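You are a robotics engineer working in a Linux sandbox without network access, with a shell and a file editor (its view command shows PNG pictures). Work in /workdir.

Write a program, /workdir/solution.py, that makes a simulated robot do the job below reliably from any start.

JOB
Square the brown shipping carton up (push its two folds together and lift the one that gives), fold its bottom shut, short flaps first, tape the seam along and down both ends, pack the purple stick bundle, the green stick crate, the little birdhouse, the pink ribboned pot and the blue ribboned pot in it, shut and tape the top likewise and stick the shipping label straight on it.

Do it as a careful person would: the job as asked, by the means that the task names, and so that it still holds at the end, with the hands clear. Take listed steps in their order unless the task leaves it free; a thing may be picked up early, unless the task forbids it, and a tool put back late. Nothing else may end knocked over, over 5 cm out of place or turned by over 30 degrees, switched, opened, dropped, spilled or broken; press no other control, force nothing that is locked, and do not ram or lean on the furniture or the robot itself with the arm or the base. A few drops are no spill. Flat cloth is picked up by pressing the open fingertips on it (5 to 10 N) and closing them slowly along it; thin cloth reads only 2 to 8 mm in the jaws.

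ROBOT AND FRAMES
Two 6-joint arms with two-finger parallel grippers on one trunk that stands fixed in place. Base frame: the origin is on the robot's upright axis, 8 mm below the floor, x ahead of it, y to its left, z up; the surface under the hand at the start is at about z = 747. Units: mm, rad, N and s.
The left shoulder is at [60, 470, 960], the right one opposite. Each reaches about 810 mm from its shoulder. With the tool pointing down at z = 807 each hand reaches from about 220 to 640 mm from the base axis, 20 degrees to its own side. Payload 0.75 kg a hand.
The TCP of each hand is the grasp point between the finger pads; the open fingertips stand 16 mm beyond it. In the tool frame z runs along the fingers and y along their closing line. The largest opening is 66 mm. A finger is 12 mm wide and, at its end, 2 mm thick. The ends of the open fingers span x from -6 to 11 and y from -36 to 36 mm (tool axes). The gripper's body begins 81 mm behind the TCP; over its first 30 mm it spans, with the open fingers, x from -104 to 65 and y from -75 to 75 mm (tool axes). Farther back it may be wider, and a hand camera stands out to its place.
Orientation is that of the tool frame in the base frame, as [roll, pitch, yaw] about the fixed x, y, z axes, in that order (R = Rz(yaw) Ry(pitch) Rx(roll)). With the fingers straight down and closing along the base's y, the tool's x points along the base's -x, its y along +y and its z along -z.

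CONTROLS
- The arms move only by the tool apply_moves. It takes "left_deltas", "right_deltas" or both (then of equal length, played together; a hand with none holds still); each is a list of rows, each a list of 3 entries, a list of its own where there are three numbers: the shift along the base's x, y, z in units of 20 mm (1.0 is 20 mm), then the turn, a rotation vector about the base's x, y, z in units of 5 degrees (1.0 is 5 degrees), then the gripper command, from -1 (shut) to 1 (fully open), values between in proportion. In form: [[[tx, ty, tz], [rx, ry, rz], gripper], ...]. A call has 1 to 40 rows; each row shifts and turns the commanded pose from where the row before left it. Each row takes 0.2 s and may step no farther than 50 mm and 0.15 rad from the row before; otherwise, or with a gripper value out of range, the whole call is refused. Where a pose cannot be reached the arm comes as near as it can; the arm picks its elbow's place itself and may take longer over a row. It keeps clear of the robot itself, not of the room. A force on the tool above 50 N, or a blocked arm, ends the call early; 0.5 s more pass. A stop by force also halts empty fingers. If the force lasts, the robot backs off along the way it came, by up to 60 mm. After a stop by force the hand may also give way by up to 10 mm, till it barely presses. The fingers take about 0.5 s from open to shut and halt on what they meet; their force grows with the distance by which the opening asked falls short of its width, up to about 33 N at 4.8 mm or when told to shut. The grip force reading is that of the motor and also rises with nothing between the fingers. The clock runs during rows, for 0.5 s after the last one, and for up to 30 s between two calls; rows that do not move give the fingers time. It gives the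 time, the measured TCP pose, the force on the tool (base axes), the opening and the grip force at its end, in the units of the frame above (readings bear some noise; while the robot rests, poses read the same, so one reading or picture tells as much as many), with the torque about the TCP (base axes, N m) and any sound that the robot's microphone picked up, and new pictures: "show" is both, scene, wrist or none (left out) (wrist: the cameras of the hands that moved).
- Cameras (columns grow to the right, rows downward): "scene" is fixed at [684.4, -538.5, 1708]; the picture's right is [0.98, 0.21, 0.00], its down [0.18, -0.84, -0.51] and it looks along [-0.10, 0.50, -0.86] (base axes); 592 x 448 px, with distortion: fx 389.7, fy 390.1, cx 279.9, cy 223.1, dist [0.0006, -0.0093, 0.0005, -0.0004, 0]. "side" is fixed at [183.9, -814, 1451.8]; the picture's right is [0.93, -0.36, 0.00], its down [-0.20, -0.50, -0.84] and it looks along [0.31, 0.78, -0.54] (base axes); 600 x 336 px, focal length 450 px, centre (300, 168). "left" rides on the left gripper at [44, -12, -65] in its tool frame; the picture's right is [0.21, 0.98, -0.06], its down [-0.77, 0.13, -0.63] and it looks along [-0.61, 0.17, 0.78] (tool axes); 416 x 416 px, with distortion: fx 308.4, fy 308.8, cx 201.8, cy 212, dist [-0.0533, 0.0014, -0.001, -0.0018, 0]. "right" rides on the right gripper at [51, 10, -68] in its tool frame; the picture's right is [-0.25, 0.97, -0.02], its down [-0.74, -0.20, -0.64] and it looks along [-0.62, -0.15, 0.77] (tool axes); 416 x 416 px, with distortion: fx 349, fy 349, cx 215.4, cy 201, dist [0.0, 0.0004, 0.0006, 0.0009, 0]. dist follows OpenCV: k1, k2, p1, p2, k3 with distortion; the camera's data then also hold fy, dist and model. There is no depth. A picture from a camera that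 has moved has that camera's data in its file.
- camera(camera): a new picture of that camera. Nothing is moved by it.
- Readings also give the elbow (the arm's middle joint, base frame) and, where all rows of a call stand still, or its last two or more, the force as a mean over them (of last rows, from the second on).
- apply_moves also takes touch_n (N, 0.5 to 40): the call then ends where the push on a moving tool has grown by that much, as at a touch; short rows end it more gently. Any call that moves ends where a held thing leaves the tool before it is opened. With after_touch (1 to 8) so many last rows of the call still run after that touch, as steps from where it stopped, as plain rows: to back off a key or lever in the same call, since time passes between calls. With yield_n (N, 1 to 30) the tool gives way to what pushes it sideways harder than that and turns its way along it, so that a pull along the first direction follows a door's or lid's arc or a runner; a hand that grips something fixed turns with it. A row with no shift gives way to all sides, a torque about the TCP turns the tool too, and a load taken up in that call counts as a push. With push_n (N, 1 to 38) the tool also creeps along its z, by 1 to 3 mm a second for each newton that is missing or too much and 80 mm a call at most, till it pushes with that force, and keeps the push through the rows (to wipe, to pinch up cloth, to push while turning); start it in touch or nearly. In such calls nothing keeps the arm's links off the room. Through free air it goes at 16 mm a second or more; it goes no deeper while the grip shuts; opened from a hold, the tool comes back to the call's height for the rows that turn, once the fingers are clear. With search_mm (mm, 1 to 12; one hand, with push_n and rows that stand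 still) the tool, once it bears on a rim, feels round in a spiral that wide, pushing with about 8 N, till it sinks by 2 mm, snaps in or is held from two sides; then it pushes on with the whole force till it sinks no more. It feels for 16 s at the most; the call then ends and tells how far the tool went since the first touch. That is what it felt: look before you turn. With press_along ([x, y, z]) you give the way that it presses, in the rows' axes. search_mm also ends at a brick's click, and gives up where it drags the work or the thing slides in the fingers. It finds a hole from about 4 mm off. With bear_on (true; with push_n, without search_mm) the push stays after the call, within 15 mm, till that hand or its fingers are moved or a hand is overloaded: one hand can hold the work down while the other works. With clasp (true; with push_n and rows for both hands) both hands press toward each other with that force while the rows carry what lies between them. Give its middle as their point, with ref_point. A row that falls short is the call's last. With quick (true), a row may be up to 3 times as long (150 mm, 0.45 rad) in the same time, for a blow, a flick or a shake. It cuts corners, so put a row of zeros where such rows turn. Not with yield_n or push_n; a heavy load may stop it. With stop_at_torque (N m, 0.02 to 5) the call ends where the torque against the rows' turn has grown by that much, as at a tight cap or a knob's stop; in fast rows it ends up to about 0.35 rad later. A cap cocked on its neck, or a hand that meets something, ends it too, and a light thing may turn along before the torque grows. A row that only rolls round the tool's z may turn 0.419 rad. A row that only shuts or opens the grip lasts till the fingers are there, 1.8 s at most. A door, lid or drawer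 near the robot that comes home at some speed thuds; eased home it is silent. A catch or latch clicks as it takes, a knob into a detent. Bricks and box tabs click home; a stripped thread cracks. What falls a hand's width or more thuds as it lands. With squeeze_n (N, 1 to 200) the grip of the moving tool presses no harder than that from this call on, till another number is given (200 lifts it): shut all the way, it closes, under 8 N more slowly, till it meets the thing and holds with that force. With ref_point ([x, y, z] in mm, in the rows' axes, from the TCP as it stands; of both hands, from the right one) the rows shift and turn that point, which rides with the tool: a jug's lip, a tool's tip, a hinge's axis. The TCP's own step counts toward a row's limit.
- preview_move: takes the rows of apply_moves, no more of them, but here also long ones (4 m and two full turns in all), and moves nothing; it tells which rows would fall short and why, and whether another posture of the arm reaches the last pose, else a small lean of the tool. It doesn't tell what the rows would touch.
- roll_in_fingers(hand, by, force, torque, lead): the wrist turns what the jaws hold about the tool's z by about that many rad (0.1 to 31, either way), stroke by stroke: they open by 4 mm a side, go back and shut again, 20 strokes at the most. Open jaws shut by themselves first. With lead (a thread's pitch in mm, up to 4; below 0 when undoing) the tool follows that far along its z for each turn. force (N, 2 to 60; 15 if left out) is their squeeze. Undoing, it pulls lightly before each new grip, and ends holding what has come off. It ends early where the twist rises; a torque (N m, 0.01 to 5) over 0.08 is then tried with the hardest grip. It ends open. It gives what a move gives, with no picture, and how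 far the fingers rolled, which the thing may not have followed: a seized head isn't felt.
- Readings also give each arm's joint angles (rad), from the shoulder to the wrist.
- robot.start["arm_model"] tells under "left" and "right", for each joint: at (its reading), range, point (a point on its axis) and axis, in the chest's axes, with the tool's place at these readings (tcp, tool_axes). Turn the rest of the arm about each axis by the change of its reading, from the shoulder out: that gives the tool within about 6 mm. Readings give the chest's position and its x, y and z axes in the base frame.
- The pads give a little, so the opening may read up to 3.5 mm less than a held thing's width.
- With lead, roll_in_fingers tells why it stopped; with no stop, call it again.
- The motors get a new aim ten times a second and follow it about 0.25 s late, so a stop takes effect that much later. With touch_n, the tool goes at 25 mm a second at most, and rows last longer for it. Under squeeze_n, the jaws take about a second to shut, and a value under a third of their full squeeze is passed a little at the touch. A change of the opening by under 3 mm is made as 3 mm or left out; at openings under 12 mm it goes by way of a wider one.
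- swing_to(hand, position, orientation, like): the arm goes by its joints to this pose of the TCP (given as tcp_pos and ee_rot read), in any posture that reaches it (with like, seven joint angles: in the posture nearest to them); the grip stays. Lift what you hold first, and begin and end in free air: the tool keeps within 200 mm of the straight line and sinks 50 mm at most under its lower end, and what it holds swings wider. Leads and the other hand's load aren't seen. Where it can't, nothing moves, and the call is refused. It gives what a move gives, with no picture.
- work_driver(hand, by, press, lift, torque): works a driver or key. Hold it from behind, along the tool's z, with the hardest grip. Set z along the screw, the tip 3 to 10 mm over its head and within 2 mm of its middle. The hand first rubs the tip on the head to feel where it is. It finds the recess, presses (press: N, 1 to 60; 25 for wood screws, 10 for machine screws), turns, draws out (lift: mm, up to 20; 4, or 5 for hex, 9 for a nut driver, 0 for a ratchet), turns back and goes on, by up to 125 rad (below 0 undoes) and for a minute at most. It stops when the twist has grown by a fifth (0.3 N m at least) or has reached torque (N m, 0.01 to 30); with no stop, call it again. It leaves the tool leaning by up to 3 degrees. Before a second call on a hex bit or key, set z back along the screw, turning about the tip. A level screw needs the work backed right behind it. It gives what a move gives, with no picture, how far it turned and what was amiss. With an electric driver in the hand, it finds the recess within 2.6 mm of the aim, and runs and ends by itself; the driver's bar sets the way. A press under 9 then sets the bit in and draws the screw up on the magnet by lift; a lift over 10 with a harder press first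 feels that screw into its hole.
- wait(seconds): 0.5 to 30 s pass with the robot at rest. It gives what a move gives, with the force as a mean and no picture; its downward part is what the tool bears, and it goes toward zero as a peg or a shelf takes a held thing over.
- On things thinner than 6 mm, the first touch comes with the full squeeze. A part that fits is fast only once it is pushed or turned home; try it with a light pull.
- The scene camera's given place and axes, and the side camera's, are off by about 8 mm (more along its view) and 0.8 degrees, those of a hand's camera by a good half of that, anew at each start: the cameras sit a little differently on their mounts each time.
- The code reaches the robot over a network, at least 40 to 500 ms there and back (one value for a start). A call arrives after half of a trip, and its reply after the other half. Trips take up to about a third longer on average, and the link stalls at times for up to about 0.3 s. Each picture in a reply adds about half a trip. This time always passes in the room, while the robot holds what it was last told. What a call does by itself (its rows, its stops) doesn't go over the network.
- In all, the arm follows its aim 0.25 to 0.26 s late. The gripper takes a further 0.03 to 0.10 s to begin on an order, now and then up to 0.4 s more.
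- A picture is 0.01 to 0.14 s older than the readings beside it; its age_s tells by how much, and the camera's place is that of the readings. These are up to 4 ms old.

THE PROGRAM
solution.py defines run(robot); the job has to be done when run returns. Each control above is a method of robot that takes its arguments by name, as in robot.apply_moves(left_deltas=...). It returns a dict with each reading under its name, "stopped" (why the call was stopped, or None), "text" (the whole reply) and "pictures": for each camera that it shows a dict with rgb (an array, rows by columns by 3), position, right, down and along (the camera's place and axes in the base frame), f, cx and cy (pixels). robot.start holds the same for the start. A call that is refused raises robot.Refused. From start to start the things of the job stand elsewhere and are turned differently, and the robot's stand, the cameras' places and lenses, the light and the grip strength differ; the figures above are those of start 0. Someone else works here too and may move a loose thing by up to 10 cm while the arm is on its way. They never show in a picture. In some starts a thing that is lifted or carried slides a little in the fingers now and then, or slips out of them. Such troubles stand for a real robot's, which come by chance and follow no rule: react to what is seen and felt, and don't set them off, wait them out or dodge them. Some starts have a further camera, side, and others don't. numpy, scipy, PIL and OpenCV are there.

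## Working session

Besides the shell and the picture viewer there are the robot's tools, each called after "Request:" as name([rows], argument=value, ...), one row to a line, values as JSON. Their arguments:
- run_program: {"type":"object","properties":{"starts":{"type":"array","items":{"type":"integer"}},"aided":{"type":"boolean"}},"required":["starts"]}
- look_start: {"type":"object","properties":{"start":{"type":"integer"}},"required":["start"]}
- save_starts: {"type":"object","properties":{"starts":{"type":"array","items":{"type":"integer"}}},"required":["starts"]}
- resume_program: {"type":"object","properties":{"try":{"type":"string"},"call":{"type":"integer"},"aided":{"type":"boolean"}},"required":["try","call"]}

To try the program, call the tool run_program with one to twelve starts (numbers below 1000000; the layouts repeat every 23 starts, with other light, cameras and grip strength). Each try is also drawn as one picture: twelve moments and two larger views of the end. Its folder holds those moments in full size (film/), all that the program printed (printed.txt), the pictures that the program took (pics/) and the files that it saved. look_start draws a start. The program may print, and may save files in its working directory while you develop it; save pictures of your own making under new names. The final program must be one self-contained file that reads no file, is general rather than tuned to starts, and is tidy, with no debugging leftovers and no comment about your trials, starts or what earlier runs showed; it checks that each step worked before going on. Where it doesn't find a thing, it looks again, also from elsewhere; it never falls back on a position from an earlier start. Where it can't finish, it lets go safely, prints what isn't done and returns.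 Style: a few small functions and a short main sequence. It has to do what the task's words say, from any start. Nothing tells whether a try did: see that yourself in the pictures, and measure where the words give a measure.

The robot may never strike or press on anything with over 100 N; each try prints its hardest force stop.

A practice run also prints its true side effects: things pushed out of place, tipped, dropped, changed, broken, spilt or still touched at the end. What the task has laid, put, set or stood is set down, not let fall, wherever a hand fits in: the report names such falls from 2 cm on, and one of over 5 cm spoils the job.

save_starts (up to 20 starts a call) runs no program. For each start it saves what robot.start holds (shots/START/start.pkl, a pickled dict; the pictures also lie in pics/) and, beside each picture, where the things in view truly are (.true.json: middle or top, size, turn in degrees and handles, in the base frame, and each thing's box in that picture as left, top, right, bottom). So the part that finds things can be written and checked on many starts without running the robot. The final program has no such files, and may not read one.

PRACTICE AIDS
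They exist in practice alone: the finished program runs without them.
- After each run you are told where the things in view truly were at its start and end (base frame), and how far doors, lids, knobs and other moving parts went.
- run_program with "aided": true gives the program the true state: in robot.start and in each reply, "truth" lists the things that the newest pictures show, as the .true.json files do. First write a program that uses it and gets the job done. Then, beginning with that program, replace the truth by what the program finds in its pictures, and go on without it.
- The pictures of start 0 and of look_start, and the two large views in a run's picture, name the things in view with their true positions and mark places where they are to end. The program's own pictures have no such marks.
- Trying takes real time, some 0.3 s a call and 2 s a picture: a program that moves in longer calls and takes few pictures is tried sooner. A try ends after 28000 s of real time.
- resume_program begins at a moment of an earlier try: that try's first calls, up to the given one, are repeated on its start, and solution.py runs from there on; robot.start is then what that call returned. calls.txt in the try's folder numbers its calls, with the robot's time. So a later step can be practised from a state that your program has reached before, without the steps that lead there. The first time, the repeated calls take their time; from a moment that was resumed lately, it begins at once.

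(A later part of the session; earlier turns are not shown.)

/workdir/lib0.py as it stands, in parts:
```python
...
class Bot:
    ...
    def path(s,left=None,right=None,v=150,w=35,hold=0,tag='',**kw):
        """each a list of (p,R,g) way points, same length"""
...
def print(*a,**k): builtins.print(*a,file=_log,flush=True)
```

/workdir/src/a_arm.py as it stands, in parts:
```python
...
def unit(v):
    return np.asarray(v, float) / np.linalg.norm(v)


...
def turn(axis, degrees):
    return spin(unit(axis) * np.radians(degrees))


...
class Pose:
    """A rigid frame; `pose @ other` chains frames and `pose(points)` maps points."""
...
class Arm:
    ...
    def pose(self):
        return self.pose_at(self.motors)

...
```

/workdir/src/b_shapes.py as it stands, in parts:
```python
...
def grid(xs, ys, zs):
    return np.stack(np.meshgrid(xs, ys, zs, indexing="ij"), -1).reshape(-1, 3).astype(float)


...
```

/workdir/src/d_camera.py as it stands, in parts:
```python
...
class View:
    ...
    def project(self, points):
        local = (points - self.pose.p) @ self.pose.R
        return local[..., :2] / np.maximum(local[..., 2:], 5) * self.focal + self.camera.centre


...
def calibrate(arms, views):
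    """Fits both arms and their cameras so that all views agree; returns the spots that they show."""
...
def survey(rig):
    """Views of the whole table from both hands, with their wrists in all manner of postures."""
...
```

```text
truly, at the start (base frame, mm): brown shipping carton middle [426.0, 45.0, 751.0], turned -79.0 degrees; purple stick bundle middle [480.0, 260.0, 762.0], turned 16.0 degrees; brown shipping carton inside top [382.0, 36.0, 838.0], turned -79.0 degrees; green stick crate middle [330.0, 310.0, 766.0], turned 40.0 degrees; little birdhouse middle [627.0, 61.0, 781.0], turned -77.0 degrees; pink ribboned pot middle [587.0, 408.0, 780.0], turned 41.0 degrees; blue ribboned pot middle [626.0, 169.0, 780.0], turned 161.0 degrees; shipping label middle [665.0, -301.0, 825.0], turned -83.0 degrees; brown shipping carton back bottom flap middle [368.0, -140.0, 761.0], turned to 0.0 degrees (shut 90.0, open 0.0); brown shipping carton front bottom flap middle [334.0, 26.0, 751.0], turned to 0.0 degrees (shut 90.0, open 0.0); brown shipping carton back wall middle [460.0, -122.0, 761.0], turned to 178.0 degrees (shut 90.0, open 0.0); brown shipping carton left bottom flap middle [331.0, 61.0, 758.0], turned to 0.0 degrees (shut 90.0, open 0.0); brown shipping carton right bottom flap middle [378.0, -174.0, 754.0], turned to -0.0 degrees (shut 90.0, open 0.0); brown shipping carton left wall middle [419.0, 79.0, 758.0], turned to 2.0 degrees (shut 90.0, open 0.0); brown shipping carton back top flap middle [552.0, -103.0, 761.0], turned to 0.0 degrees (shut 90.0, open 0.0); brown shipping carton front top flap middle [518.0, 63.0, 751.0], turned to 0.0 degrees (shut 90.0, open 0.0)
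truly, at the end (base frame, mm): purple stick bundle middle [480.0, 260.0, 762.0], turned 16.0 degrees; brown shipping carton inside top [382.0, 36.0, 838.0], turned -79.0 degrees; green stick crate middle [330.0, 310.0, 766.0], turned 40.0 degrees; little birdhouse middle [627.0, 61.0, 781.0], turned -77.0 degrees; pink ribboned pot middle [587.0, 408.0, 780.0], turned 41.0 degrees; blue ribboned pot middle [626.0, 169.0, 780.0], turned 161.0 degrees; shipping label middle [665.0, -301.0, 825.0], turned -83.0 degrees; teal satin reel middle [423.0, -540.0, 758.0], turned -39.0 degrees; red tape gun middle [444.0, -306.0, 779.0], turned -13.0 degrees; orange satin reel middle [439.0, -660.0, 758.0], turned -119.0 degrees; brown shipping carton right bottom flap middle [378.0, -174.0, 754.0], turned to -0.0 degrees (shut 90.0, open 0.0); brown shipping carton back bottom flap middle [368.0, -140.0, 761.0], turned to 0.0 degrees (shut 90.0, open 0.0)
truly, parts that move: brown shipping carton back bottom flap turns from 90 (shut) to 0 (open) degrees: 0 at the start, 0 to 0 on the way, 0 at the end; brown shipping carton front bottom flap turns from 90 (shut) to 0 (open) degrees: 0 at the start, 0 to 0 on the way, 0 at the end; brown shipping carton back wall turns from 90 (shut) to 0 (open) degrees: 178 at the start, 178 to 178 on the way, 178 at the end; brown shipping carton left bottom flap turns from 90 (shut) to 0 (open) degrees: 0 at the start, 0 to 0 on the way, 0 at the end; brown shipping carton right bottom flap turns from 90 (shut) to 0 (open) degrees: -0 at the start, -0 to -0 on the way, -0 at the end; brown shipping carton left wall turns from 90 (shut) to 0 (open) degrees: 2 at the start, 2 to 2 on the way, 2 at the end; brown shipping carton back top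 flap turns from 90 (shut) to 0 (open) degrees: 0 at the start, 0 to 0 on the way, 0 at the end; brown shipping carton front top flap turns from 90 (shut) to 0 (open) degrees: 0 at the start, 0 to 0 on the way, 0 at the end

start 4: the program ran to its end; ended at 352 s after 157 calls; force stops 0; side effects: none; picture: runs/076_start4/film.png
truly, at the start (base frame, mm): brown shipping carton middle [439.0, -18.0, 734.0], turned -89.0 degrees; purple stick bundle middle [437.0, 184.0, 744.0], turned 126.0 degrees; brown shipping carton inside top [394.0, -19.0, 821.0], turned -89.0 degrees; green stick crate middle [397.0, 299.0, 748.0], turned 15.0 degrees; little birdhouse middle [543.0, 166.0, 763.0], turned 143.0 degrees; pink ribboned pot middle [657.0, 175.0, 763.0], turned -171.0 degrees; blue ribboned pot middle [551.0, 295.0, 763.0], turned -49.0 degrees; shipping label middle [634.0, -390.0, 807.0], turned -94.0 degrees; brown shipping carton front bottom flap middle [345.0, -20.0, 734.0], turned to 0.0 degrees (shut 90.0, open 0.0); brown shipping carton left bottom flap middle [348.0, 16.0, 741.0], turned to 0.0 degrees (shut 90.0, open 0.0); brown shipping carton back bottom flap middle [347.0, -189.0, 744.0], turned to 0.0 degrees (shut 90.0, open 0.0); brown shipping carton left wall middle [438.0, 17.0, 741.0], turned to 2.0 degrees (shut 90.0, open 0.0); brown shipping carton back wall middle [441.0, -188.0, 744.0], turned to 178.0 degrees (shut 90.0, open 0.0); brown shipping carton left top flap middle [528.0, 18.0, 741.0], turned to 0.0 degrees (shut 90.0, open 0.0); brown shipping carton front top flap middle [532.0, -17.0, 734.0], turned to 0.0 degrees (shut 90.0, open 0.0); brown shipping carton back top flap middle [535.0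, -187.0, 744.0], turned to 0.0 degrees (shut 90.0, open 0.0)
truly, at the end (base frame, mm): brown shipping carton middle [439.0, -18.0, 734.0], turned -89.0 degrees; purple stick bundle middle [437.0, 184.0, 744.0], turned 126.0 degrees; brown shipping carton inside top [394.0, -19.0, 821.0], turned -89.0 degrees; green stick crate middle [397.0, 299.0, 748.0], turned 15.0 degrees; little birdhouse middle [543.0, 166.0, 763.0], turned 143.0 degrees; pink ribboned pot middle [657.0, 175.0, 763.0], turned -171.0 degrees; blue ribboned pot middle [551.0, 295.0, 763.0], turned -49.0 degrees; shipping label middle [634.0, -390.0, 807.0], turned -94.0 degrees; red tape gun middle [422.0, -381.0, 761.0], turned 7.0 degrees; brown shipping carton right bottom flap middle [351.0, -225.0, 737.0], turned to -0.0 degrees (shut 90.0, open 0.0); teal satin reel middle [395.0, -628.0, 740.0], turned -95.0 degrees; brown shipping carton back bottom flap middle [347.0, -189.0, 744.0], turned to 0.0 degrees (shut 90.0, open 0.0); brown shipping carton right wall middle [441.0, -224.0, 737.0], turned to 2.0 degrees (shut 90.0, open 0.0); brown shipping carton back wall middle [441.0, -188.0, 744.0], turned to 178.0 degrees (shut 90.0, open 0.0)
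truly, parts that move: brown shipping carton front bottom flap turns from 90 (shut) to 0 (open) degrees: 0 at the start, 0 to 0 on the way, 0 at the end; brown shipping carton left bottom flap turns from 90 (shut) to 0 (open) degrees: 0 at the start, 0 to 0 on the way, 0 at the end; brown shipping carton back bottom flap turns from 90 (shut) to 0 (open) degrees: 0 at the start, 0 to 0 on the way, 0 at the end; brown shipping carton left wall turns from 90 (shut) to 0 (open) degrees: 2 at the start, 2 to 2 on the way, 2 at the end; brown shipping carton back wall turns from 90 (shut) to 0 (open) degrees: 178 at the start, 178 to 178 on the way, 178 at the end; brown shipping carton left top flap turns from 90 (shut) to 0 (open) degrees: 0 at the start, 0 to 0 on the way, 0 at the end; brown shipping carton front top flap turns from 90 (shut) to 0 (open) degrees: 0 at the start, 0 to 0 on the way, 0 at the end; brown shipping carton back top flap turns from 90 (shut) to 0 (open) degrees: 0 at the start, 0 to 0 on the way, 0 at the end

start 5: the program ran to its end; ended at 294 s after 167 calls; force stops 0; side effects: none; picture: runs/076_start5/film.png
truly, at the start (base frame, mm): brown shipping carton middle [429.0, 104.0, 733.0], turned -90.0 degrees; purple stick bundle middle [643.0, 146.0, 743.0], turned -100.0 degrees; brown shipping carton inside top [384.0, 105.0, 820.0], turned -90.0 degrees; green stick crate middle [353.0, 312.0, 747.0], turned 9.0 degrees; little birdhouse middle [646.0, 320.0, 762.0], turned -153.0 degrees; pink ribboned pot middle [451.0, 269.0, 762.0], turned 93.0 degrees; blue ribboned pot middle [412.0, 410.0, 762.0], turned -10.0 degrees; shipping label middle [690.0, -314.0, 806.0], turned -88.0 degrees; brown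 shipping carton back bottom flap middle [334.0, -65.0, 743.0], turned to 0.0 degrees (shut 90.0, open 0.0); brown shipping carton right bottom flap middle [338.0, -100.0, 736.0], turned to -0.0 degrees (shut 90.0, open 0.0); brown shipping carton back wall middle [428.0, -66.0, 743.0], turned to 178.0 degrees (shut 90.0, open 0.0); brown shipping carton right wall middle [428.0, -101.0, 736.0], turned to 2.0 degrees (shut 90.0, open 0.0); brown shipping carton left bottom flap middle [339.0, 140.0, 740.0], turned to 0.0 degrees (shut 90.0, open 0.0); brown shipping carton front bottom flap middle [335.0, 105.0, 733.0], turned to 0.0 degrees (shut 90.0, open 0.0); brown shipping carton left wall middle [429.0, 139.0, 740.0], turned to 2.0 degrees (shut 90.0, open 0.0); brown shipping carton back top flap middle [522.0, -66.0, 743.0], turned to 0.0 degrees (shut 90.0, open 0.0)
truly, at the end (base frame, mm): purple stick bundle middle [643.0, 146.0, 743.0], turned -100.0 degrees; brown shipping carton inside top [384.0, 105.0, 820.0], turned -90.0 degrees; green stick crate middle [353.0, 312.0, 747.0], turned 9.0 degrees; little birdhouse middle [646.0, 320.0, 762.0], turned -153.0 degrees; pink ribboned pot middle [451.0, 269.0, 762.0], turned 93.0 degrees; blue ribboned pot middle [412.0, 410.0, 762.0], turned -10.0 degrees; shipping label middle [690.0, -314.0, 806.0], turned -88.0 degrees; red tape gun middle [450.0, -311.0, 760.0], turned -30.0 degrees; teal satin reel middle [485.0, -523.0, 739.0], turned -88.0 degrees; orange satin reel middle [493.0, -600.0, 739.0], turned -88.0 degrees; brown shipping carton left bottom flap middle [339.0, 140.0, 740.0], turned to 0.0 degrees (shut 90.0, open 0.0)
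truly, parts that move: brown shipping carton back bottom flap turns from 90 (shut) to 0 (open) degrees: 0 at the start, 0 to 0 on the way, 0 at the end; brown shipping carton right bottom flap turns from 90 (shut) to 0 (open) degrees: -0 at the start, -0 to -0 on the way, -0 at the end; brown shipping carton back wall turns from 90 (shut) to 0 (open) degrees: 178 at the start, 178 to 178 on the way, 178 at the end; brown shipping carton right wall turns from 90 (shut) to 0 (open) degrees: 2 at the start, 2 to 2 on the way, 2 at the end; brown shipping carton left bottom flap turns from 90 (shut) to 0 (open) degrees: 0 at the start, 0 to 0 on the way, 0 at the end; brown shipping carton front bottom flap turns from 90 (shut) to 0 (open) degrees: 0 at the start, 0 to 0 on the way, 0 at the end; brown shipping carton left wall turns from 90 (shut) to 0 (open) degrees: 2 at the start, 2 to 2 on the way, 2 at the end; brown shipping carton back top flap turns from 90 (shut) to 0 (open) degrees: 0 at the start, 0 to 0 on the way, 0 at the end

start 6: the program ran to its end; ended at 285 s after 152 calls; force stops 0; side effects: none; picture: runs/076_start6/film.png
truly, at the start (base frame, mm): brown shipping carton middle [394.0, -118.0, 735.0], turned -81.0 degrees; purple stick bundle middle [375.0, 45.0, 746.0], turned -174.0 degrees; brown shipping carton inside top [350.0, -125.0, 822.0], turned -81.0 degrees; green stick crate middle [484.0, 112.0, 750.0], turned 178.0 degrees; little birdhouse middle [602.0, 25.0, 765.0], turned -90.0 degrees; pink ribboned pot middle [617.0, 179.0, 764.0], turned 133.0 degrees; blue ribboned pot middle [606.0, -208.0, 764.0], turned -114.0 degrees; shipping label middle [651.0, -456.0, 809.0], turned -107.0 degrees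; brown shipping carton left wall middle [389.0, -83.0, 742.0], turned to 2.0 degrees (shut 90.0, open 0.0); brown shipping carton left bottom flap middle [300.0, -97.0, 742.0], turned to 0.0 degrees (shut 90.0, open 0.0); brown shipping carton back wall middle [419.0, -286.0, 745.0], turned to 178.0 degrees (shut 90.0, open 0.0); brown shipping carton back bottom flap middle [326.0, -300.0, 745.0], turned to 0.0 degrees (shut 90.0, open 0.0); brown shipping carton right wall middle [424.0, -321.0, 738.0], turned to 2.0 degrees (shut 90.0, open 0.0); brown shipping carton left top flap middle [477.0, -70.0, 742.0], turned to 0.0 degrees (shut 90.0, open 0.0); brown shipping carton right bottom flap middle [335.0, -334.0, 738.0], turned to -0.0 degrees (shut 90.0, open 0.0); brown shipping carton back top flap middle [512.0, -272.0, 745.0], turned to 0.0 degrees (shut 90.0, open 0.0)
truly, at the end (base frame, mm): brown shipping carton middle [394.0, -118.0, 735.0], turned -81.0 degrees; purple stick bundle middle [375.0, 45.0, 746.0], turned -174.0 degrees; brown shipping carton inside top [350.0, -125.0, 822.0], turned -81.0 degrees; green stick crate middle [484.0, 112.0, 750.0], turned 178.0 degrees; little birdhouse middle [602.0, 25.0, 765.0], turned -90.0 degrees; pink ribboned pot middle [617.0, 179.0, 764.0], turned 133.0 degrees; blue ribboned pot middle [606.0, -208.0, 764.0], turned -114.0 degrees; shipping label middle [651.0, -456.0, 809.0], turned -107.0 degrees; red tape gun middle [382.0, -518.0, 763.0], turned -17.0 degrees; brown shipping carton right bottom flap middle [335.0, -334.0, 738.0], turned to -0.0 degrees (shut 90.0, open 0.0); brown shipping carton back bottom flap middle [326.0, -300.0, 745.0], turned to 0.0 degrees (shut 90.0, open 0.0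); brown shipping carton right wall middle [424.0, -321.0, 738.0], turned to 2.0 degrees (shut 90.0, open 0.0); brown shipping carton back wall middle [419.0, -286.0, 745.0], turned to 178.0 degrees (shut 90.0, open 0.0); brown shipping carton right top flap middle [513.0, -307.0, 738.0], turned to -0.0 degrees (shut 90.0, open 0.0); brown shipping carton back top flap middle [512.0, -272.0, 745.0], turned to 0.0 degrees (shut 90.0, open 0.0)
truly, parts that move: brown shipping carton left wall turns from 90 (shut) to 0 (open) degrees: 2 at the start, 2 to 2 on the way, 2 at the end; brown shipping carton left bottom flap turns from 90 (shut) to 0 (open) degrees: 0 at the start, 0 to 0 on the way, 0 at the end; brown shipping carton back wall turns from 90 (shut) to 0 (open) degrees: 178 at the start, 178 to 178 on the way, 178 at the end; brown shipping carton back bottom flap turns from 90 (shut) to 0 (open) degrees: 0 at the start, 0 to 0 on the way, 0 at the end; brown shipping carton right wall turns from 90 (shut) to 0 (open) degrees: 2 at the start, 2 to 2 on the way, 2 at the end; brown shipping carton left top flap turns from 90 (shut) to 0 (open) degrees: 0 at the start, 0 to 0 on the way, 0 at the end; brown shipping carton right bottom flap turns from 90 (shut) to 0 (open) degrees: -0 at the start, -0 to -0 on the way, -0 at the end; brown shipping carton back top flap turns from 90 (shut) to 0 (open) degrees: 0 at the start, 0 to 0 on the way, 0 at the end

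start 7: the program ran to its end; ended at 350 s after 151 calls; force stops 0; side effects: none; picture: runs/076_start7/film.png
truly, at the start (base frame, mm): brown shipping carton middle [428.0, 75.0, 735.0], turned -85.0 degrees; purple stick bundle middle [338.0, 268.0, 745.0], turned -67.0 degrees; brown shipping carton inside top [383.0, 71.0, 821.0], turned -85.0 degrees; green stick crate middle [441.0, 288.0, 749.0], turned 172.0 degrees; little birdhouse middle [619.0, 356.0, 764.0], turned -35.0 degrees; pink ribboned pot middle [545.0, 378.0, 763.0], turned -1.0 degrees; blue ribboned pot middle [417.0, 375.0, 763.0], turned -140.0 degrees; shipping label middle [727.0, -279.0, 808.0], turned -89.0 degrees; brown shipping carton back bottom flap middle [349.0, -103.0, 744.0], turned to 0.0 degrees (shut 90.0, open 0.0); brown shipping carton front bottom flap middle [334.0, 67.0, 735.0], turned to 0.0 degrees (shut 90.0, open 0.0); brown shipping carton back wall middle [442.0, -95.0, 744.0], turned to 178.0 degrees (shut 90.0, open 0.0); brown shipping carton left bottom flap middle [335.0, 102.0, 741.0], turned to 0.0 degrees (shut 90.0, open 0.0); brown shipping carton left wall middle [425.0, 110.0, 741.0], turned to 2.0 degrees (shut 90.0, open 0.0); brown shipping carton back top flap middle [536.0, -87.0, 744.0], turned to 0.0 degrees (shut 90.0, open 0.0); brown shipping carton front top flap middle [521.0, 83.0, 735.0], turned to 0.0 degrees (shut 90.0, open 0.0); brown shipping carton left top flap middle [514.0, 117.0, 741.0], turned to 0.0 degrees (shut 90.0, open 0.0)
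truly, at the end (base frame, mm): brown shipping carton middle [428.0, 75.0, 735.0], turned -85.0 degrees; purple stick bundle middle [338.0, 268.0, 745.0], turned -67.0 degrees; brown shipping carton inside top [383.0, 71.0, 821.0], turned -85.0 degrees; green stick crate middle [441.0, 288.0, 749.0], turned 172.0 degrees; little birdhouse middle [619.0, 356.0, 764.0], turned -35.0 degrees; pink ribboned pot middle [545.0, 378.0, 763.0], turned -1.0 degrees; blue ribboned pot middle [417.0, 375.0, 763.0], turned -140.0 degrees; shipping label middle [727.0, -279.0, 808.0], turned -89.0 degrees; teal satin reel middle [460.0, -522.0, 741.0], turned -88.0 degrees; red tape gun middle [482.0, -293.0, 762.0], turned -7.0 degrees; orange satin reel middle [468.0, -600.0, 741.0], turned -88.0 degrees
truly, parts that move: brown shipping carton back bottom flap turns from 90 (shut) to 0 (open) degrees: 0 at the start, 0 to 0 on the way, 0 at the end; brown shipping carton front bottom flap turns from 90 (shut) to 0 (open) degrees: 0 at the start, 0 to 0 on the way, 0 at the end; brown shipping carton back wall turns from 90 (shut) to 0 (open) degrees: 178 at the start, 178 to 178 on the way, 178 at the end; brown shipping carton left bottom flap turns from 90 (shut) to 0 (open) degrees: 0 at the start, 0 to 0 on the way, 0 at the end; brown shipping carton left wall turns from 90 (shut) to 0 (open) degrees: 2 at the start, 2 to 2 on the way, 2 at the end; brown shipping carton back top flap turns from 90 (shut) to 0 (open) degrees: 0 at the start, 0 to 0 on the way, 0 at the end; brown shipping carton front top flap turns from 90 (shut) to 0 (open) degrees: 0 at the start, 0 to 0 on the way, 0 at the end; brown shipping carton left top flap turns from 90 (shut) to 0 (open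) degrees: 0 at the start, 0 to 0 on the way, 0 at the end

start 8: the program ran to its end; ended at 301 s after 153 calls; force stops 0; side effects: none; picture: runs/076_start8/film.png
truly, at the start (base frame, mm): brown shipping carton middle [468.0, 18.0, 741.0], turned -109.0 degrees; purple stick bundle middle [356.0, 221.0, 751.0], turned -153.0 degrees; brown shipping carton inside top [426.0, 33.0, 827.0], turned -109.0 degrees; green stick crate middle [577.0, 159.0, 755.0], turned 60.0 degrees; little birdhouse middle [522.0, 293.0, 770.0], turned -19.0 degrees; pink ribboned pot middle [514.0, 184.0, 769.0], turned -129.0 degrees; blue ribboned pot middle [291.0, 123.0, 769.0], turned -174.0 degrees; shipping label middle [684.0, -391.0, 814.0], turned -89.0 degrees; brown shipping carton back bottom flap middle [323.0, -111.0, 751.0], turned to 0.0 degrees (shut 90.0, open 0.0); brown shipping carton left bottom flap middle [395.0, 81.0, 748.0], turned to 0.0 degrees (shut 90.0, open 0.0); brown shipping carton right bottom flap middle [315.0, -145.0, 744.0], turned to -0.0 degrees (shut 90.0, open 0.0); brown shipping carton front bottom flap middle [379.0, 49.0, 741.0], turned to 0.0 degrees (shut 90.0, open 0.0); brown shipping carton back wall middle [411.0, -142.0, 751.0], turned to 178.0 degrees (shut 90.0, open 0.0); brown shipping carton right wall middle [400.0, -176.0, 744.0], turned to 2.0 degrees (shut 90.0, open 0.0); brown shipping carton left wall middle [480.0, 51.0, 748.0], turned to 2.0 degrees (shut 90.0, open 0.0); brown shipping carton back top flap middle [500.0, -174.0, 751.0], turned to 0.0 degrees (shut 90.0, open 0.0)
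truly, at the end (base frame, mm): brown shipping carton middle [468.0, 18.0, 741.0], turned -109.0 degrees; purple stick bundle middle [356.0, 221.0, 751.0], turned -153.0 degrees; brown shipping carton inside top [426.0, 33.0, 827.0], turned -109.0 degrees; green stick crate middle [577.0, 159.0, 755.0], turned 60.0 degrees; little birdhouse middle [522.0, 293.0, 770.0], turned -19.0 degrees; pink ribboned pot middle [514.0, 184.0, 769.0], turned -129.0 degrees; blue ribboned pot middle [291.0, 123.0, 769.0], turned -174.0 degrees; shipping label middle [684.0, -391.0, 814.0], turned -89.0 degrees; red tape gun middle [472.0, -361.0, 768.0], turned -8.0 degrees; teal satin reel middle [356.0, -606.0, 747.0], turned -74.0 degrees; brown shipping carton right wall middle [400.0, -176.0, 744.0], turned to 2.0 degrees (shut 90.0, open 0.0); brown shipping carton right bottom flap middle [315.0, -145.0, 744.0], turned to -0.0 degrees (shut 90.0, open 0.0); orange satin reel middle [402.0, -703.0, 747.0], turned -90.0 degrees; brown shipping carton right top flap middle [484.0, -205.0, 744.0], turned to -0.0 degrees (shut 90.0, open 0.0)
truly, parts that move: brown shipping carton back bottom flap turns from 90 (shut) to 0 (open) degrees: 0 at the start, 0 to 0 on the way, 0 at the end; brown shipping carton left bottom flap turns from 90 (shut) to 0 (open) degrees: 0 at the start, 0 to 0 on the way, 0 at the end; brown shipping carton right bottom flap turns from 90 (shut) to 0 (open) degrees: -0 at the start, -0 to -0 on the way, -0 at the end; brown shipping carton front bottom flap turns from 90 (shut) to 0 (open) degrees: 0 at the start, 0 to 0 on the way, 0 at the end; brown shipping carton back wall turns from 90 (shut) to 0 (open) degrees: 178 at the start, 178 to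 178 on the way, 178 at the end; brown shipping carton right wall turns from 90 (shut) to 0 (open) degrees: 2 at the start, 2 to 2 on the way, 2 at the end; brown shipping carton left wall turns from 90 (shut) to 0 (open) degrees: 2 at the start, 2 to 2 on the way, 2 at the end; brown shipping carton back top flap turns from 90 (shut) to 0 (open) degrees: 0 at the start, 0 to 0 on the way, 0 at the end

start 9: the program ran to its end; ended at 287 s after 139 calls; force stops 0; side effects: none; picture: runs/076_start9/film.png
truly, at the start (base frame, mm): brown shipping carton middle [428.0, -75.0, 740.0], turned -80.0 degrees; purple stick bundle middle [654.0, -129.0, 750.0], turned 3.0 degrees; brown shipping carton inside top [384.0, -83.0, 827.0], turned -80.0 degrees; green stick crate middle [449.0, 122.0, 754.0], turned -139.0 degrees; little birdhouse middle [482.0, 278.0, 769.0], turned -1.0 degrees; pink ribboned pot middle [349.0, 119.0, 769.0], turned 18.0 degrees; blue ribboned pot middle [621.0, 177.0, 769.0], turned -132.0 degrees; shipping label middle [717.0, -431.0, 814.0], turned -98.0 degrees; orange satin reel middle [502.0, -736.0, 746.0], turned -87.0 degrees; brown shipping carton left bottom flap middle [334.0, -57.0, 747.0], turned to 0.0 degrees (shut 90.0, open 0.0); brown shipping carton left wall middle [422.0, -41.0, 747.0], turned to 2.0 degrees (shut 90.0, open 0.0); teal satin reel middle [516.0, -656.0, 746.0], turned -127.0 degrees; ribbon post middle [503.0, -842.0, 792.0], turned -87.0 degrees; brown shipping carton front bottom flap middle [336.0, -92.0, 740.0], turned to 0.0 degrees (shut 90.0, open 0.0); brown shipping carton left top flap middle [511.0, -25.0, 747.0], turned to 0.0 degrees (shut 90.0, open 0.0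); brown shipping carton front top flap middle [521.0, -59.0, 740.0], turned to 0.0 degrees (shut 90.0, open 0.0)
truly, at the end (base frame, mm): purple stick bundle middle [654.0, -129.0, 750.0], turned 3.0 degrees; brown shipping carton inside top [384.0, -83.0, 827.0], turned -80.0 degrees; green stick crate middle [449.0, 122.0, 754.0], turned -139.0 degrees; little birdhouse middle [482.0, 278.0, 769.0], turned -1.0 degrees; pink ribboned pot middle [349.0, 119.0, 769.0], turned 18.0 degrees; blue ribboned pot middle [621.0, 177.0, 769.0], turned -132.0 degrees; shipping label middle [717.0, -431.0, 814.0], turned -98.0 degrees; red tape gun middle [467.0, -438.0, 767.0], turned -18.0 degrees; brown shipping carton right bottom flap middle [376.0, -293.0, 743.0], turned to -0.0 degrees (shut 90.0, open 0.0); brown shipping carton back bottom flap middle [366.0, -259.0, 750.0], turned to 0.0 degrees (shut 90.0, open 0.0); brown shipping carton right wall middle [464.0, -278.0, 743.0], turned to 2.0 degrees (shut 90.0, open 0.0); brown shipping carton back wall middle [458.0, -243.0, 750.0], turned to 178.0 degrees (shut 90.0, open 0.0)
truly, parts that move: brown shipping carton left bottom flap turns from 90 (shut) to 0 (open) degrees: 0 at the start, 0 to 0 on the way, 0 at the end; brown shipping carton left wall turns from 90 (shut) to 0 (open) degrees: 2 at the start, 2 to 2 on the way, 2 at the end; brown shipping carton front bottom flap turns from 90 (shut) to 0 (open) degrees: 0 at the start, 0 to 0 on the way, 0 at the end; brown shipping carton left top flap turns from 90 (shut) to 0 (open) degrees: 0 at the start, 0 to 0 on the way, 0 at the end; brown shipping carton front top flap turns from 90 (shut) to 0 (open) degrees: 0 at the start, 0 to 0 on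 the way, 0 at the end; brown shipping carton right bottom flap turns from 90 (shut) to 0 (open) degrees: -0 at the start, -0 to -0 on the way, -0 at the end; brown shipping carton back bottom flap turns from 90 (shut) to 0 (open) degrees: 0 at the start, 0 to 0 on the way, 0 at the end; brown shipping carton right wall turns from 90 (shut) to 0 (open) degrees: 2 at the start, 2 to 2 on the way, 2 at the end

start 10: the program ran to its end; ended at 331 s after 132 calls; force stops 0; side effects: none; picture: runs/076_start10/film.png
truly, at the start (base frame, mm): brown shipping carton middle [439.0, 58.0, 747.0], turned -91.0 degrees; purple stick bundle middle [347.0, 356.0, 757.0], turned 67.0 degrees; brown shipping carton inside top [395.0, 59.0, 833.0], turned -91.0 degrees; green stick crate middle [499.0, 278.0, 761.0], turned -31.0 degrees; little birdhouse middle [406.0, 254.0, 776.0], turned 35.0 degrees; pink ribboned pot middle [663.0, 344.0, 775.0], turned 87.0 degrees; blue ribboned pot middle [325.0, 216.0, 775.0], turned -178.0 degrees; shipping label middle [692.0, -323.0, 820.0], turned -94.0 degrees; brown shipping carton left bottom flap middle [350.0, 95.0, 753.0], turned to 0.0 degrees (shut 90.0, open 0.0); brown shipping carton left wall middle [440.0, 94.0, 753.0], turned to 2.0 degrees (shut 90.0, open 0.0); brown shipping carton back bottom flap middle [342.0, -110.0, 756.0], turned to 0.0 degrees (shut 90.0, open 0.0); brown shipping carton front bottom flap middle [345.0, 60.0, 747.0], turned to 0.0 degrees (shut 90.0, open 0.0); brown shipping carton right bottom flap middle [345.0, -145.0, 750.0], turned to -0.0 degrees (shut 90.0, open 0.0); brown shipping carton back wall middle [436.0, -111.0, 756.0], turned to 178.0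 degrees (shut 90.0, open 0.0); brown shipping carton left top flap middle [530.0, 92.0, 753.0], turned to 0.0 degrees (shut 90.0, open 0.0); brown shipping carton right wall middle [435.0, -147.0, 750.0], turned to 2.0 degrees (shut 90.0, open 0.0)
truly, at the end (base frame, mm): purple stick bundle middle [347.0, 356.0, 757.0], turned 67.0 degrees; brown shipping carton inside top [395.0, 59.0, 833.0], turned -91.0 degrees; green stick crate middle [499.0, 278.0, 761.0], turned -31.0 degrees; little birdhouse middle [406.0, 254.0, 776.0], turned 35.0 degrees; pink ribboned pot middle [663.0, 344.0, 775.0], turned 87.0 degrees; blue ribboned pot middle [325.0, 216.0, 775.0], turned -178.0 degrees; shipping label middle [692.0, -323.0, 820.0], turned -94.0 degrees; red tape gun middle [467.0, -326.0, 774.0], turned -22.0 degrees; teal satin reel middle [442.0, -565.0, 753.0], turned -66.0 degrees; orange satin reel middle [504.0, -621.0, 753.0], turned -86.0 degrees; brown shipping carton right bottom flap middle [345.0, -145.0, 750.0], turned to -0.0 degrees (shut 90.0, open 0.0)
truly, parts that move: brown shipping carton left bottom flap turns from 90 (shut) to 0 (open) degrees: 0 at the start, 0 to 0 on the way, 0 at the end; brown shipping carton left wall turns from 90 (shut) to 0 (open) degrees: 2 at the start, 2 to 2 on the way, 2 at the end; brown shipping carton back bottom flap turns from 90 (shut) to 0 (open) degrees: 0 at the start, 0 to 0 on the way, 0 at the end; brown shipping carton front bottom flap turns from 90 (shut) to 0 (open) degrees: 0 at the start, 0 to 0 on the way, 0 at the end; brown shipping carton right bottom flap turns from 90 (shut) to 0 (open) degrees: -0 at the start, -0 to -0 on the way, -0 at the end; brown shipping carton back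 wall turns from 90 (shut) to 0 (open) degrees: 178 at the start, 178 to 178 on the way, 178 at the end; brown shipping carton left top flap turns from 90 (shut) to 0 (open) degrees: 0 at the start, 0 to 0 on the way, 0 at the end; brown shipping carton right wall turns from 90 (shut) to 0 (open) degrees: 2 at the start, 2 to 2 on the way, 2 at the end

start 11: the program ran to its end; ended at 355 s after 142 calls; force stops 0; side effects: none; picture: runs/076_start11/film.png
truly, at the start (base frame, mm): brown shipping carton middle [464.0, 151.0, 738.0], turned -89.0 degrees; purple stick bundle middle [642.0, 385.0, 748.0], turned 125.0 degrees; brown shipping carton inside top [420.0, 150.0, 825.0], turned -89.0 degrees; green stick crate middle [304.0, 442.0, 752.0], turned -93.0 degrees; little birdhouse middle [466.0, 471.0, 767.0], turned -131.0 degrees; pink ribboned pot middle [507.0, 379.0, 767.0], turned -117.0 degrees; blue ribboned pot middle [675.0, 170.0, 767.0], turned -46.0 degrees; shipping label middle [673.0, -260.0, 811.0], turned -89.0 degrees; brown shipping carton back bottom flap middle [374.0, -21.0, 748.0], turned to 0.0 degrees (shut 90.0, open 0.0); brown shipping carton back wall middle [468.0, -19.0, 748.0], turned to 178.0 degrees (shut 90.0, open 0.0); brown shipping carton front bottom flap middle [370.0, 149.0, 738.0], turned to 0.0 degrees (shut 90.0, open 0.0); brown shipping carton left bottom flap middle [373.0, 184.0, 745.0], turned to 0.0 degrees (shut 90.0, open 0.0); brown shipping carton back top flap middle [562.0, -17.0, 748.0], turned to 0.0 degrees (shut 90.0, open 0.0); red tape gun middle [432.0, -258.0, 765.0], turned 48.0 degrees; brown shipping carton left wall middle [463.0, 186.0, 745.0], turned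 to 2.0 degrees (shut 90.0, open 0.0); brown shipping carton front top flap middle [558.0, 153.0, 738.0], turned to 0.0 degrees (shut 90.0, open 0.0)
truly, at the end (base frame, mm): purple stick bundle middle [642.0, 385.0, 748.0], turned 125.0 degrees; brown shipping carton inside top [420.0, 150.0, 825.0], turned -89.0 degrees; green stick crate middle [304.0, 442.0, 752.0], turned -93.0 degrees; little birdhouse middle [466.0, 471.0, 767.0], turned -131.0 degrees; pink ribboned pot middle [507.0, 379.0, 767.0], turned -117.0 degrees; blue ribboned pot middle [675.0, 170.0, 767.0], turned -46.0 degrees; shipping label middle [673.0, -260.0, 811.0], turned -89.0 degrees; teal satin reel middle [465.0, -466.0, 744.0], turned -89.0 degrees; red tape gun middle [432.0, -258.0, 765.0], turned 48.0 degrees; orange satin reel middle [472.0, -544.0, 744.0], turned -89.0 degrees; brown shipping carton left bottom flap middle [373.0, 184.0, 745.0], turned to 0.0 degrees (shut 90.0, open 0.0); ribbon post middle [469.0, -649.0, 790.0], turned -89.0 degrees; brown shipping carton left wall middle [463.0, 186.0, 745.0], turned to 2.0 degrees (shut 90.0, open 0.0)
truly, parts that move: brown shipping carton back bottom flap turns from 90 (shut) to 0 (open) degrees: 0 at the start, 0 to 0 on the way, 0 at the end; brown shipping carton back wall turns from 90 (shut) to 0 (open) degrees: 178 at the start, 178 to 178 on the way, 178 at the end; brown shipping carton front bottom flap turns from 90 (shut) to 0 (open) degrees: 0 at the start, 0 to 0 on the way, 0 at the end; brown shipping carton left bottom flap turns from 90 (shut) to 0 (open) degrees: 0 at the start, 0 to 0 on the way, 0 at the end; brown shipping carton back top flap turns from 90 (shut) to 0 (open) degrees: 0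 at the start, 0 to 0 on the way, 0 at the end; brown shipping carton left wall turns from 90 (shut) to 0 (open) degrees: 2 at the start, 2 to 2 on the way, 2 at the end; brown shipping carton front top flap turns from 90 (shut) to 0 (open) degrees: 0 at the start, 0 to 0 on the way, 0 at the end; brown shipping carton left top flap turns from 90 (shut) to 0 (open) degrees: 0 at the start, 0 to 0 on the way, 0 at the end
```

```bash
cd /workdir && cat > an18.py <<'E'
from dev import *
import os
def load(s):
    f=f'/workdir/tmp/cal{s}.pkl'
    if not os.path.exists(f):
        d=pickle.load(open(sorted(glob.glob(f'/workdir/runs/*_start{s}/survey.pkl'))[-1],'rb'))
        d['spots']=calibrate(d['arms'],d['V']);pickle.dump(d,open(f,'wb'))
    return pickle.load(open(f,'rb'))
def mont(ims,cols,path='/workdir/tmp/m.png',scale=1):
    ims=[cv2.resize(i if i.ndim==3 else np.dstack([i]*3),None,fx=scale,fy=scale,interpolation=cv2.INTER_AREA if scale<1 else cv2.INTER_CUBIC) for i in ims]
    while len(ims)%cols: ims.append(ims[0]*0)
    cv2.imwrite(path,np.vstack([np.hstack(ims[i:i+cols]) for i in range(0,len(ims),cols)])[...,::-1])
def crop(v,p,r,n=120,im=None):
    c=v.project(np.array(p,float));k=r*v.focal[0]/np.linalg.norm(v.pose.p-p)*2/n
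    return cv2.warpAffine(v.rgb if im is None else im,np.array([[k,0,c[0]-k*n/2],[0,k,c[1]-k*n/2]]),(n,n),flags=cv2.WARP_INVERSE_MAP|cv2.INTER_CUBIC)
if __name__=='__main__':
    import dev;dev.log=print
    for s in sys.argv[1:]: t=time.time();d=load(s);print(s,len(d['V']),'%.0f s'%(time.time()-t),flush=True)
E
export OMP_NUM_THREADS=1; (python3 an18.py 0 1 2 3 4 5 > tmp/o1 2>&1 &  python3 an18.py 6 7 8 9 10 11 > tmp/o2 2>&1; wait); cat tmp/o1 tmp/o2
cat > tmp/t.py <<'E'
import sys;sys.path.insert(0,'/workdir')
from an18 import *
ims=[]
for s in range(12):
    d=load(s);ims+=[d['V'][k].rgb for k in (3,4,19,20)]
mont(ims,8,scale=.58)
E
python3 tmp/t.py
```

```text
cal 10107 16728 0.23 [-1.9  0.   0.   6.5  0.1 -1.3] [-0.1 -0.8  0.2  1.2 -1.  -3.7]
0 30 8 s
cal 7251 13324 0.30 [-0.4 -0.4  0.1 -0.  -0.7 -2.1] [-1.8 -0.2  0.7  3.7  1.1 -4.1]
1 30 8 s
cal 9603 15116 0.24 [-0.5  0.1  0.1  1.8  0.1  2.2] [ 0.2 -0.3  0.2 -0.3 -0.4  1.1]
2 30 8 s
cal 8124 13650 0.27 [-1.2  0.2 -0.1  3.8  1.7 -1. ] [ 1.2  0.2  0.2 -3.1  1.1 -1.2]
3 30 8 s
cal 10855 16958 0.27 [ 0.4 -0.6  0.1 -0.9 -0.7  0.4] [-0.4  0.3 -0.1  1.  -1.   4.7]
4 30 9 s
cal 6261 11511 0.26 [ 0.3  0.   0.1 -2.3  0.9  3.1] [-0.1  0.1  0.4 -1.6  3.4 -0.3]
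5 30 7 s
cal 7599 13177 0.26 [ 0.2  0.4 -0.  -0.9 -0.8  4.2] [ 0.1 -0.5 -0.7 -0.4 -0.1  1.4]
6 30 7 s
cal 4210 8461 0.26 [-0.5  0.6  0.  -0.  -1.3  0.1] [ 0.2  0.2  0.1 -1.7  0.8 -0.4]
7 30 6 s
cal 7008 11489 0.23 [-0.9 -0.2 -0.1  2.1  0.1  5.3] [-0.1 -0.5  0.1 -0.4  0.8 -0.2]
8 30 7 s
cal 6709 11382 0.23 [-0.6  0.5 -0.2  1.1  0.9 -0.1] [-0.1  0.4 -0.4 -0.7  2.5 -2.1]
9 30 7 s
cal 10056 15882 0.23 [ 2.4  0.6 -0.7 -7.   2.1 -1.1] [ 0.8 -0.2 -0.2 -3.5  0.9 -1.7]
10 30 9 s
cal 6775 12273 0.25 [ 0.4 -0.3  0.1  0.4  1.4 -2.6] [-1.  -0.5  0.4  3.9 -1.3  4.4]
11 30 7 s
```

View /workdir/tmp/m.png

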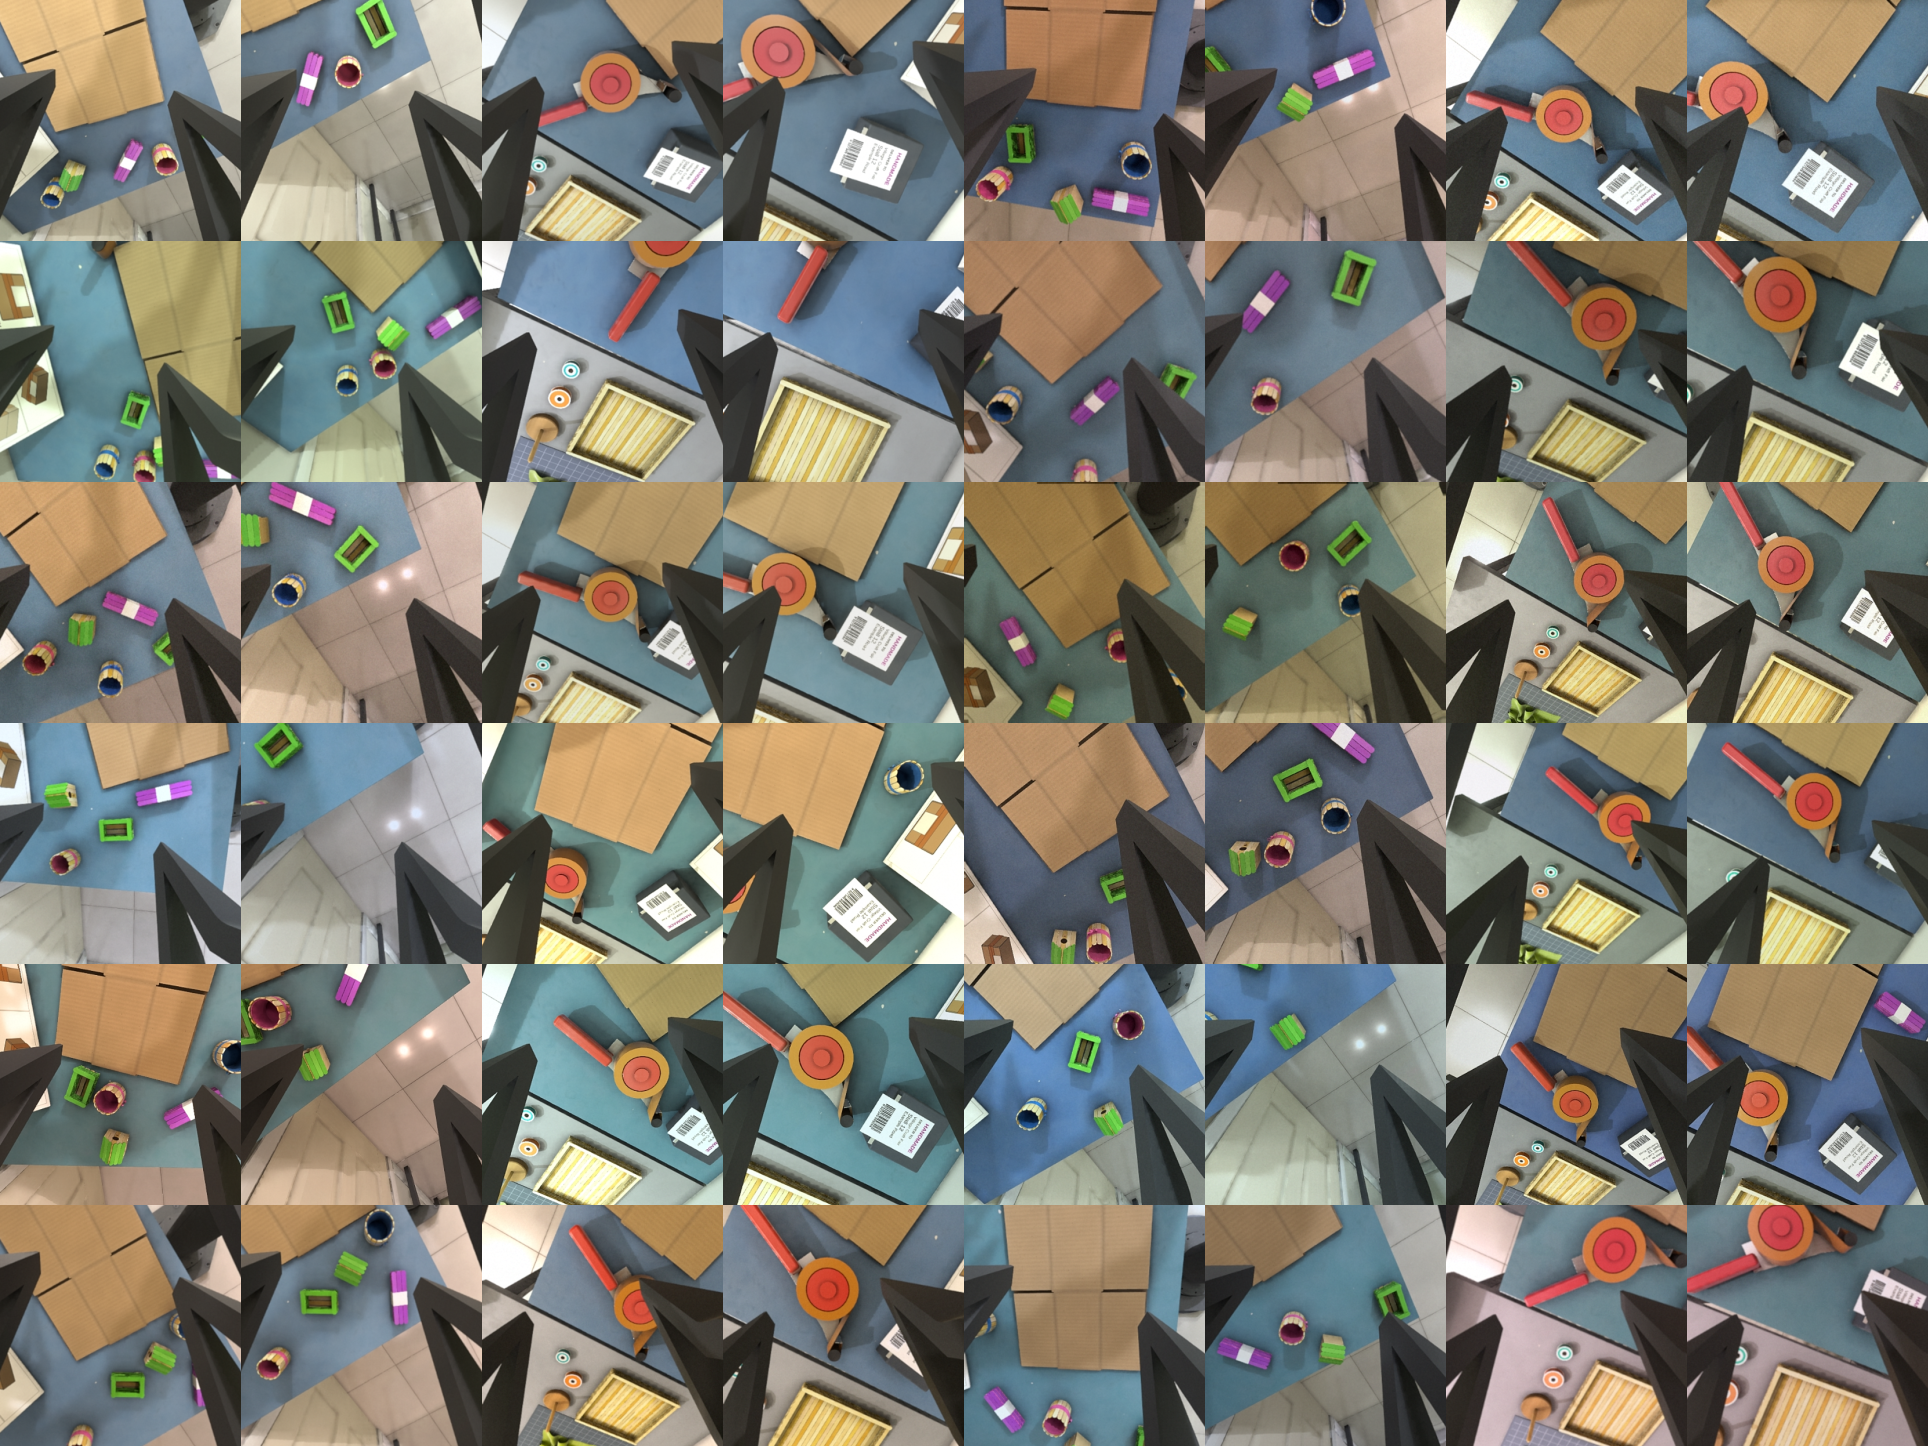

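```bash
cd /workdir && cat > tmp/t.py <<'E'
import sys;sys.path.insert(0,'/workdir')
from an18 import *
np.set_printoptions(precision=2)
def samp(V,P,steep=.75):
    o=[]
    for v in V:
        if unit(v.pose.p-P[0])[2]<steep: continue
        p=v.project(P).round().astype(int);p=p[((p>=0)&(p<416)).all(1)];p=p[~v.camera.fin[p[:,1],p[:,0]]];o+=list(v.rgb[p[:,1],p[:,0]])
    return np.median(o,0) if o else np.full(3,np.nan)
S={}
for s in range(12):
    d=load(s);T=d['T'];c=T['carton'];zt=c['foot_top_z'][0]
    for a in d['arms']:
        V=[v for v in d['V'] if v.camera is a.camera];im=np.array([v.rgb for v in V]);mx=im.max((0,3))
        fin=mx<cv2.threshold(mx,0,1,cv2.THRESH_OTSU)[0];a.camera.fin=ndimage.binary_dilation(fin,iterations=3);g=im[:,ndimage.binary_erosion(fin,iterations=5)].mean((0,1))
        F=lambda k:Pose(T[k]['centre'],turn(Z,T[k]['yaw']))
        o=dict(fing=g,card=samp(V,F('carton')(grid((-80,0,100,200),(-80,20,80),(8,)))),table=samp(V,F('carton')(grid((-135,305),(-80,20,80),(0,)))),
          purple=samp(V,F('purple stick bundle')(grid((-40,-25,25,40),(-5,5),(10,)))),band=samp(V,F('purple stick bundle')(grid((0,),(-5,5),(12,)))),crate=samp(V,F('green stick crate')(grid((-20,0,20),(-19,19),(15,)))),
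          roof=samp(V,F('little birdhouse')(grid((-8,0,8),(-8,8),(24,)))),pink=samp(V,F('pink ribboned pot')(grid((-8,0,8),(-8,8),(30,)))),blue=samp(V,F('blue ribboned pot')(grid((-8,0,8),(-8,8),(30,)))),
          red=samp(V,F('red tape gun')(grid((10,50),(0,15),(26,)))),handle=samp(V,F('red tape gun')(grid((-120,-80),(-17,),(15,)))),roll=samp(V,F('red tape gun')(grid((-17,77),(7,),(25,)))),label=samp(V,F('shipping label')(grid((-30,30),(-40,0,40),(0,)))))
        for k,c_ in o.items():
            w=c_/g*g.mean();S.setdefault(k,[]).append([*np.log(c_[[0,2]]/c_[1]),*np.log(w[[0,2]]/w[1]),w.max(),w.max()/g.mean()])
for k,v in S.items(): v=np.array(v);print(f'{k:7}',np.nanmean(v,0)[2:],'sd raw',np.nanstd(v,0)[:2],'wb',np.nanstd(v,0)[2:],'min',np.nanmin(v,0)[2:],'max',np.nanmax(v,0)[2:])
ims=[]
for k,r in(('purple stick bundle',65),('green stick crate',55),('little birdhouse',50),('little birdhouse',51),('pink ribboned pot',50),('blue ribboned pot',50),('shipping label',110)):
  for s in ((6,9,3) if r!=51 else (4,8,10)):
    d=load(s);p=vec(*d['T'][k]['centre']);V=[v for v in d['V'] if np.abs(v.project(p)-208).max()<170 and v.rgb[tuple(v.project(p).astype(int)[::-1])].max()>60];V.sort(key=lambda v:np.linalg.norm(v.pose.p-p))
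    ims+=[crop(v,p,r,150) for v in (V*4)[:4]]
mont(ims,12)
E
python3 tmp/t.py
```

```text
fing    [ 0.    0.   46.59  1.  ] sd raw [0.07 0.07] wb [0.   0.   3.66 0.  ] min [ 0.    0.   39.81  1.  ] max [ 0.   0.  55.3  1. ]
card    [  0.19  -0.29 163.26   3.5 ] sd raw [0.06 0.08] wb [ 0.03  0.04 18.09  0.23] min [  0.16  -0.38 133.22   2.96] max [  0.25  -0.23 216.03   3.91]
table   [ -0.24   0.15 117.89   2.54] sd raw [0.1  0.12] wb [ 0.07  0.1  22.13  0.43] min [-0.36 -0.12 64.08  1.56] max [ -0.02   0.35 158.58   3.43]
purple  [  0.73   0.87 182.17   3.93] sd raw [0.09 0.07] wb [ 0.06  0.07 29.11  0.47] min [  0.64   0.7  141.19   3.1 ] max [  0.84   1.02 258.03   4.69]
band    [ -0.03   0.05 245.73   5.35] sd raw [0.05 0.07] wb [ 0.05  0.04 21.73  0.48] min [ -0.14  -0.02 205.64   4.35] max [  0.04   0.13 279.19   6.07]
crate   [ -0.57  -0.93 166.96   3.53] sd raw [0.1  0.14] wb [ 0.07  0.14 34.33  0.62] min [-0.72 -1.21 97.87  2.12] max [ -0.39  -0.77 230.86   4.68]
roof    [ -0.49  -1.01 146.04   3.11] sd raw [0.14 0.14] wb [ 0.11  0.12 22.67  0.44] min [ -0.7   -1.32 106.54   2.36] max [ -0.26  -0.79 183.1    3.96]
pink    [ 1.19  0.58 70.19  1.51] sd raw [0.11 0.15] wb [ 0.11  0.13 12.59  0.29] min [ 0.99  0.36 53.59  1.06] max [  1.32   0.77 102.45   2.22]
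blue    [-0.88  0.64 51.85  1.1 ] sd raw [0.19 0.08] wb [0.14 0.07 9.42 0.21] min [-1.19  0.57 40.54  0.78] max [-0.73  0.78 75.61  1.62]
red     [  0.91  -0.04 189.85   4.13] sd raw [0.14 0.16] wb [ 0.11  0.16 18.83  0.34] min [  0.72  -0.32 158.03   3.42] max [  1.11   0.18 232.79   4.75]
handle  [  0.78   0.   196.41   4.25] sd raw [0.16 0.12] wb [ 0.15  0.12 29.84  0.49] min [  0.48  -0.17 115.2    2.86] max [  0.99   0.17 236.51   4.98]
roll    [  0.45  -0.5  176.85   3.85] sd raw [0.19 0.33] wb [ 0.16  0.32 24.22  0.51] min [  0.31  -0.91 124.82   2.89] max [  0.78   0.05 211.66   4.68]
label   [ -0.03   0.11 253.11   5.54] sd raw [0.04 0.02] wb [ 0.02  0.03 33.21  0.88] min [ -0.08   0.06 148.8    3.02] max [  0.02   0.17 288.22   6.45]
```

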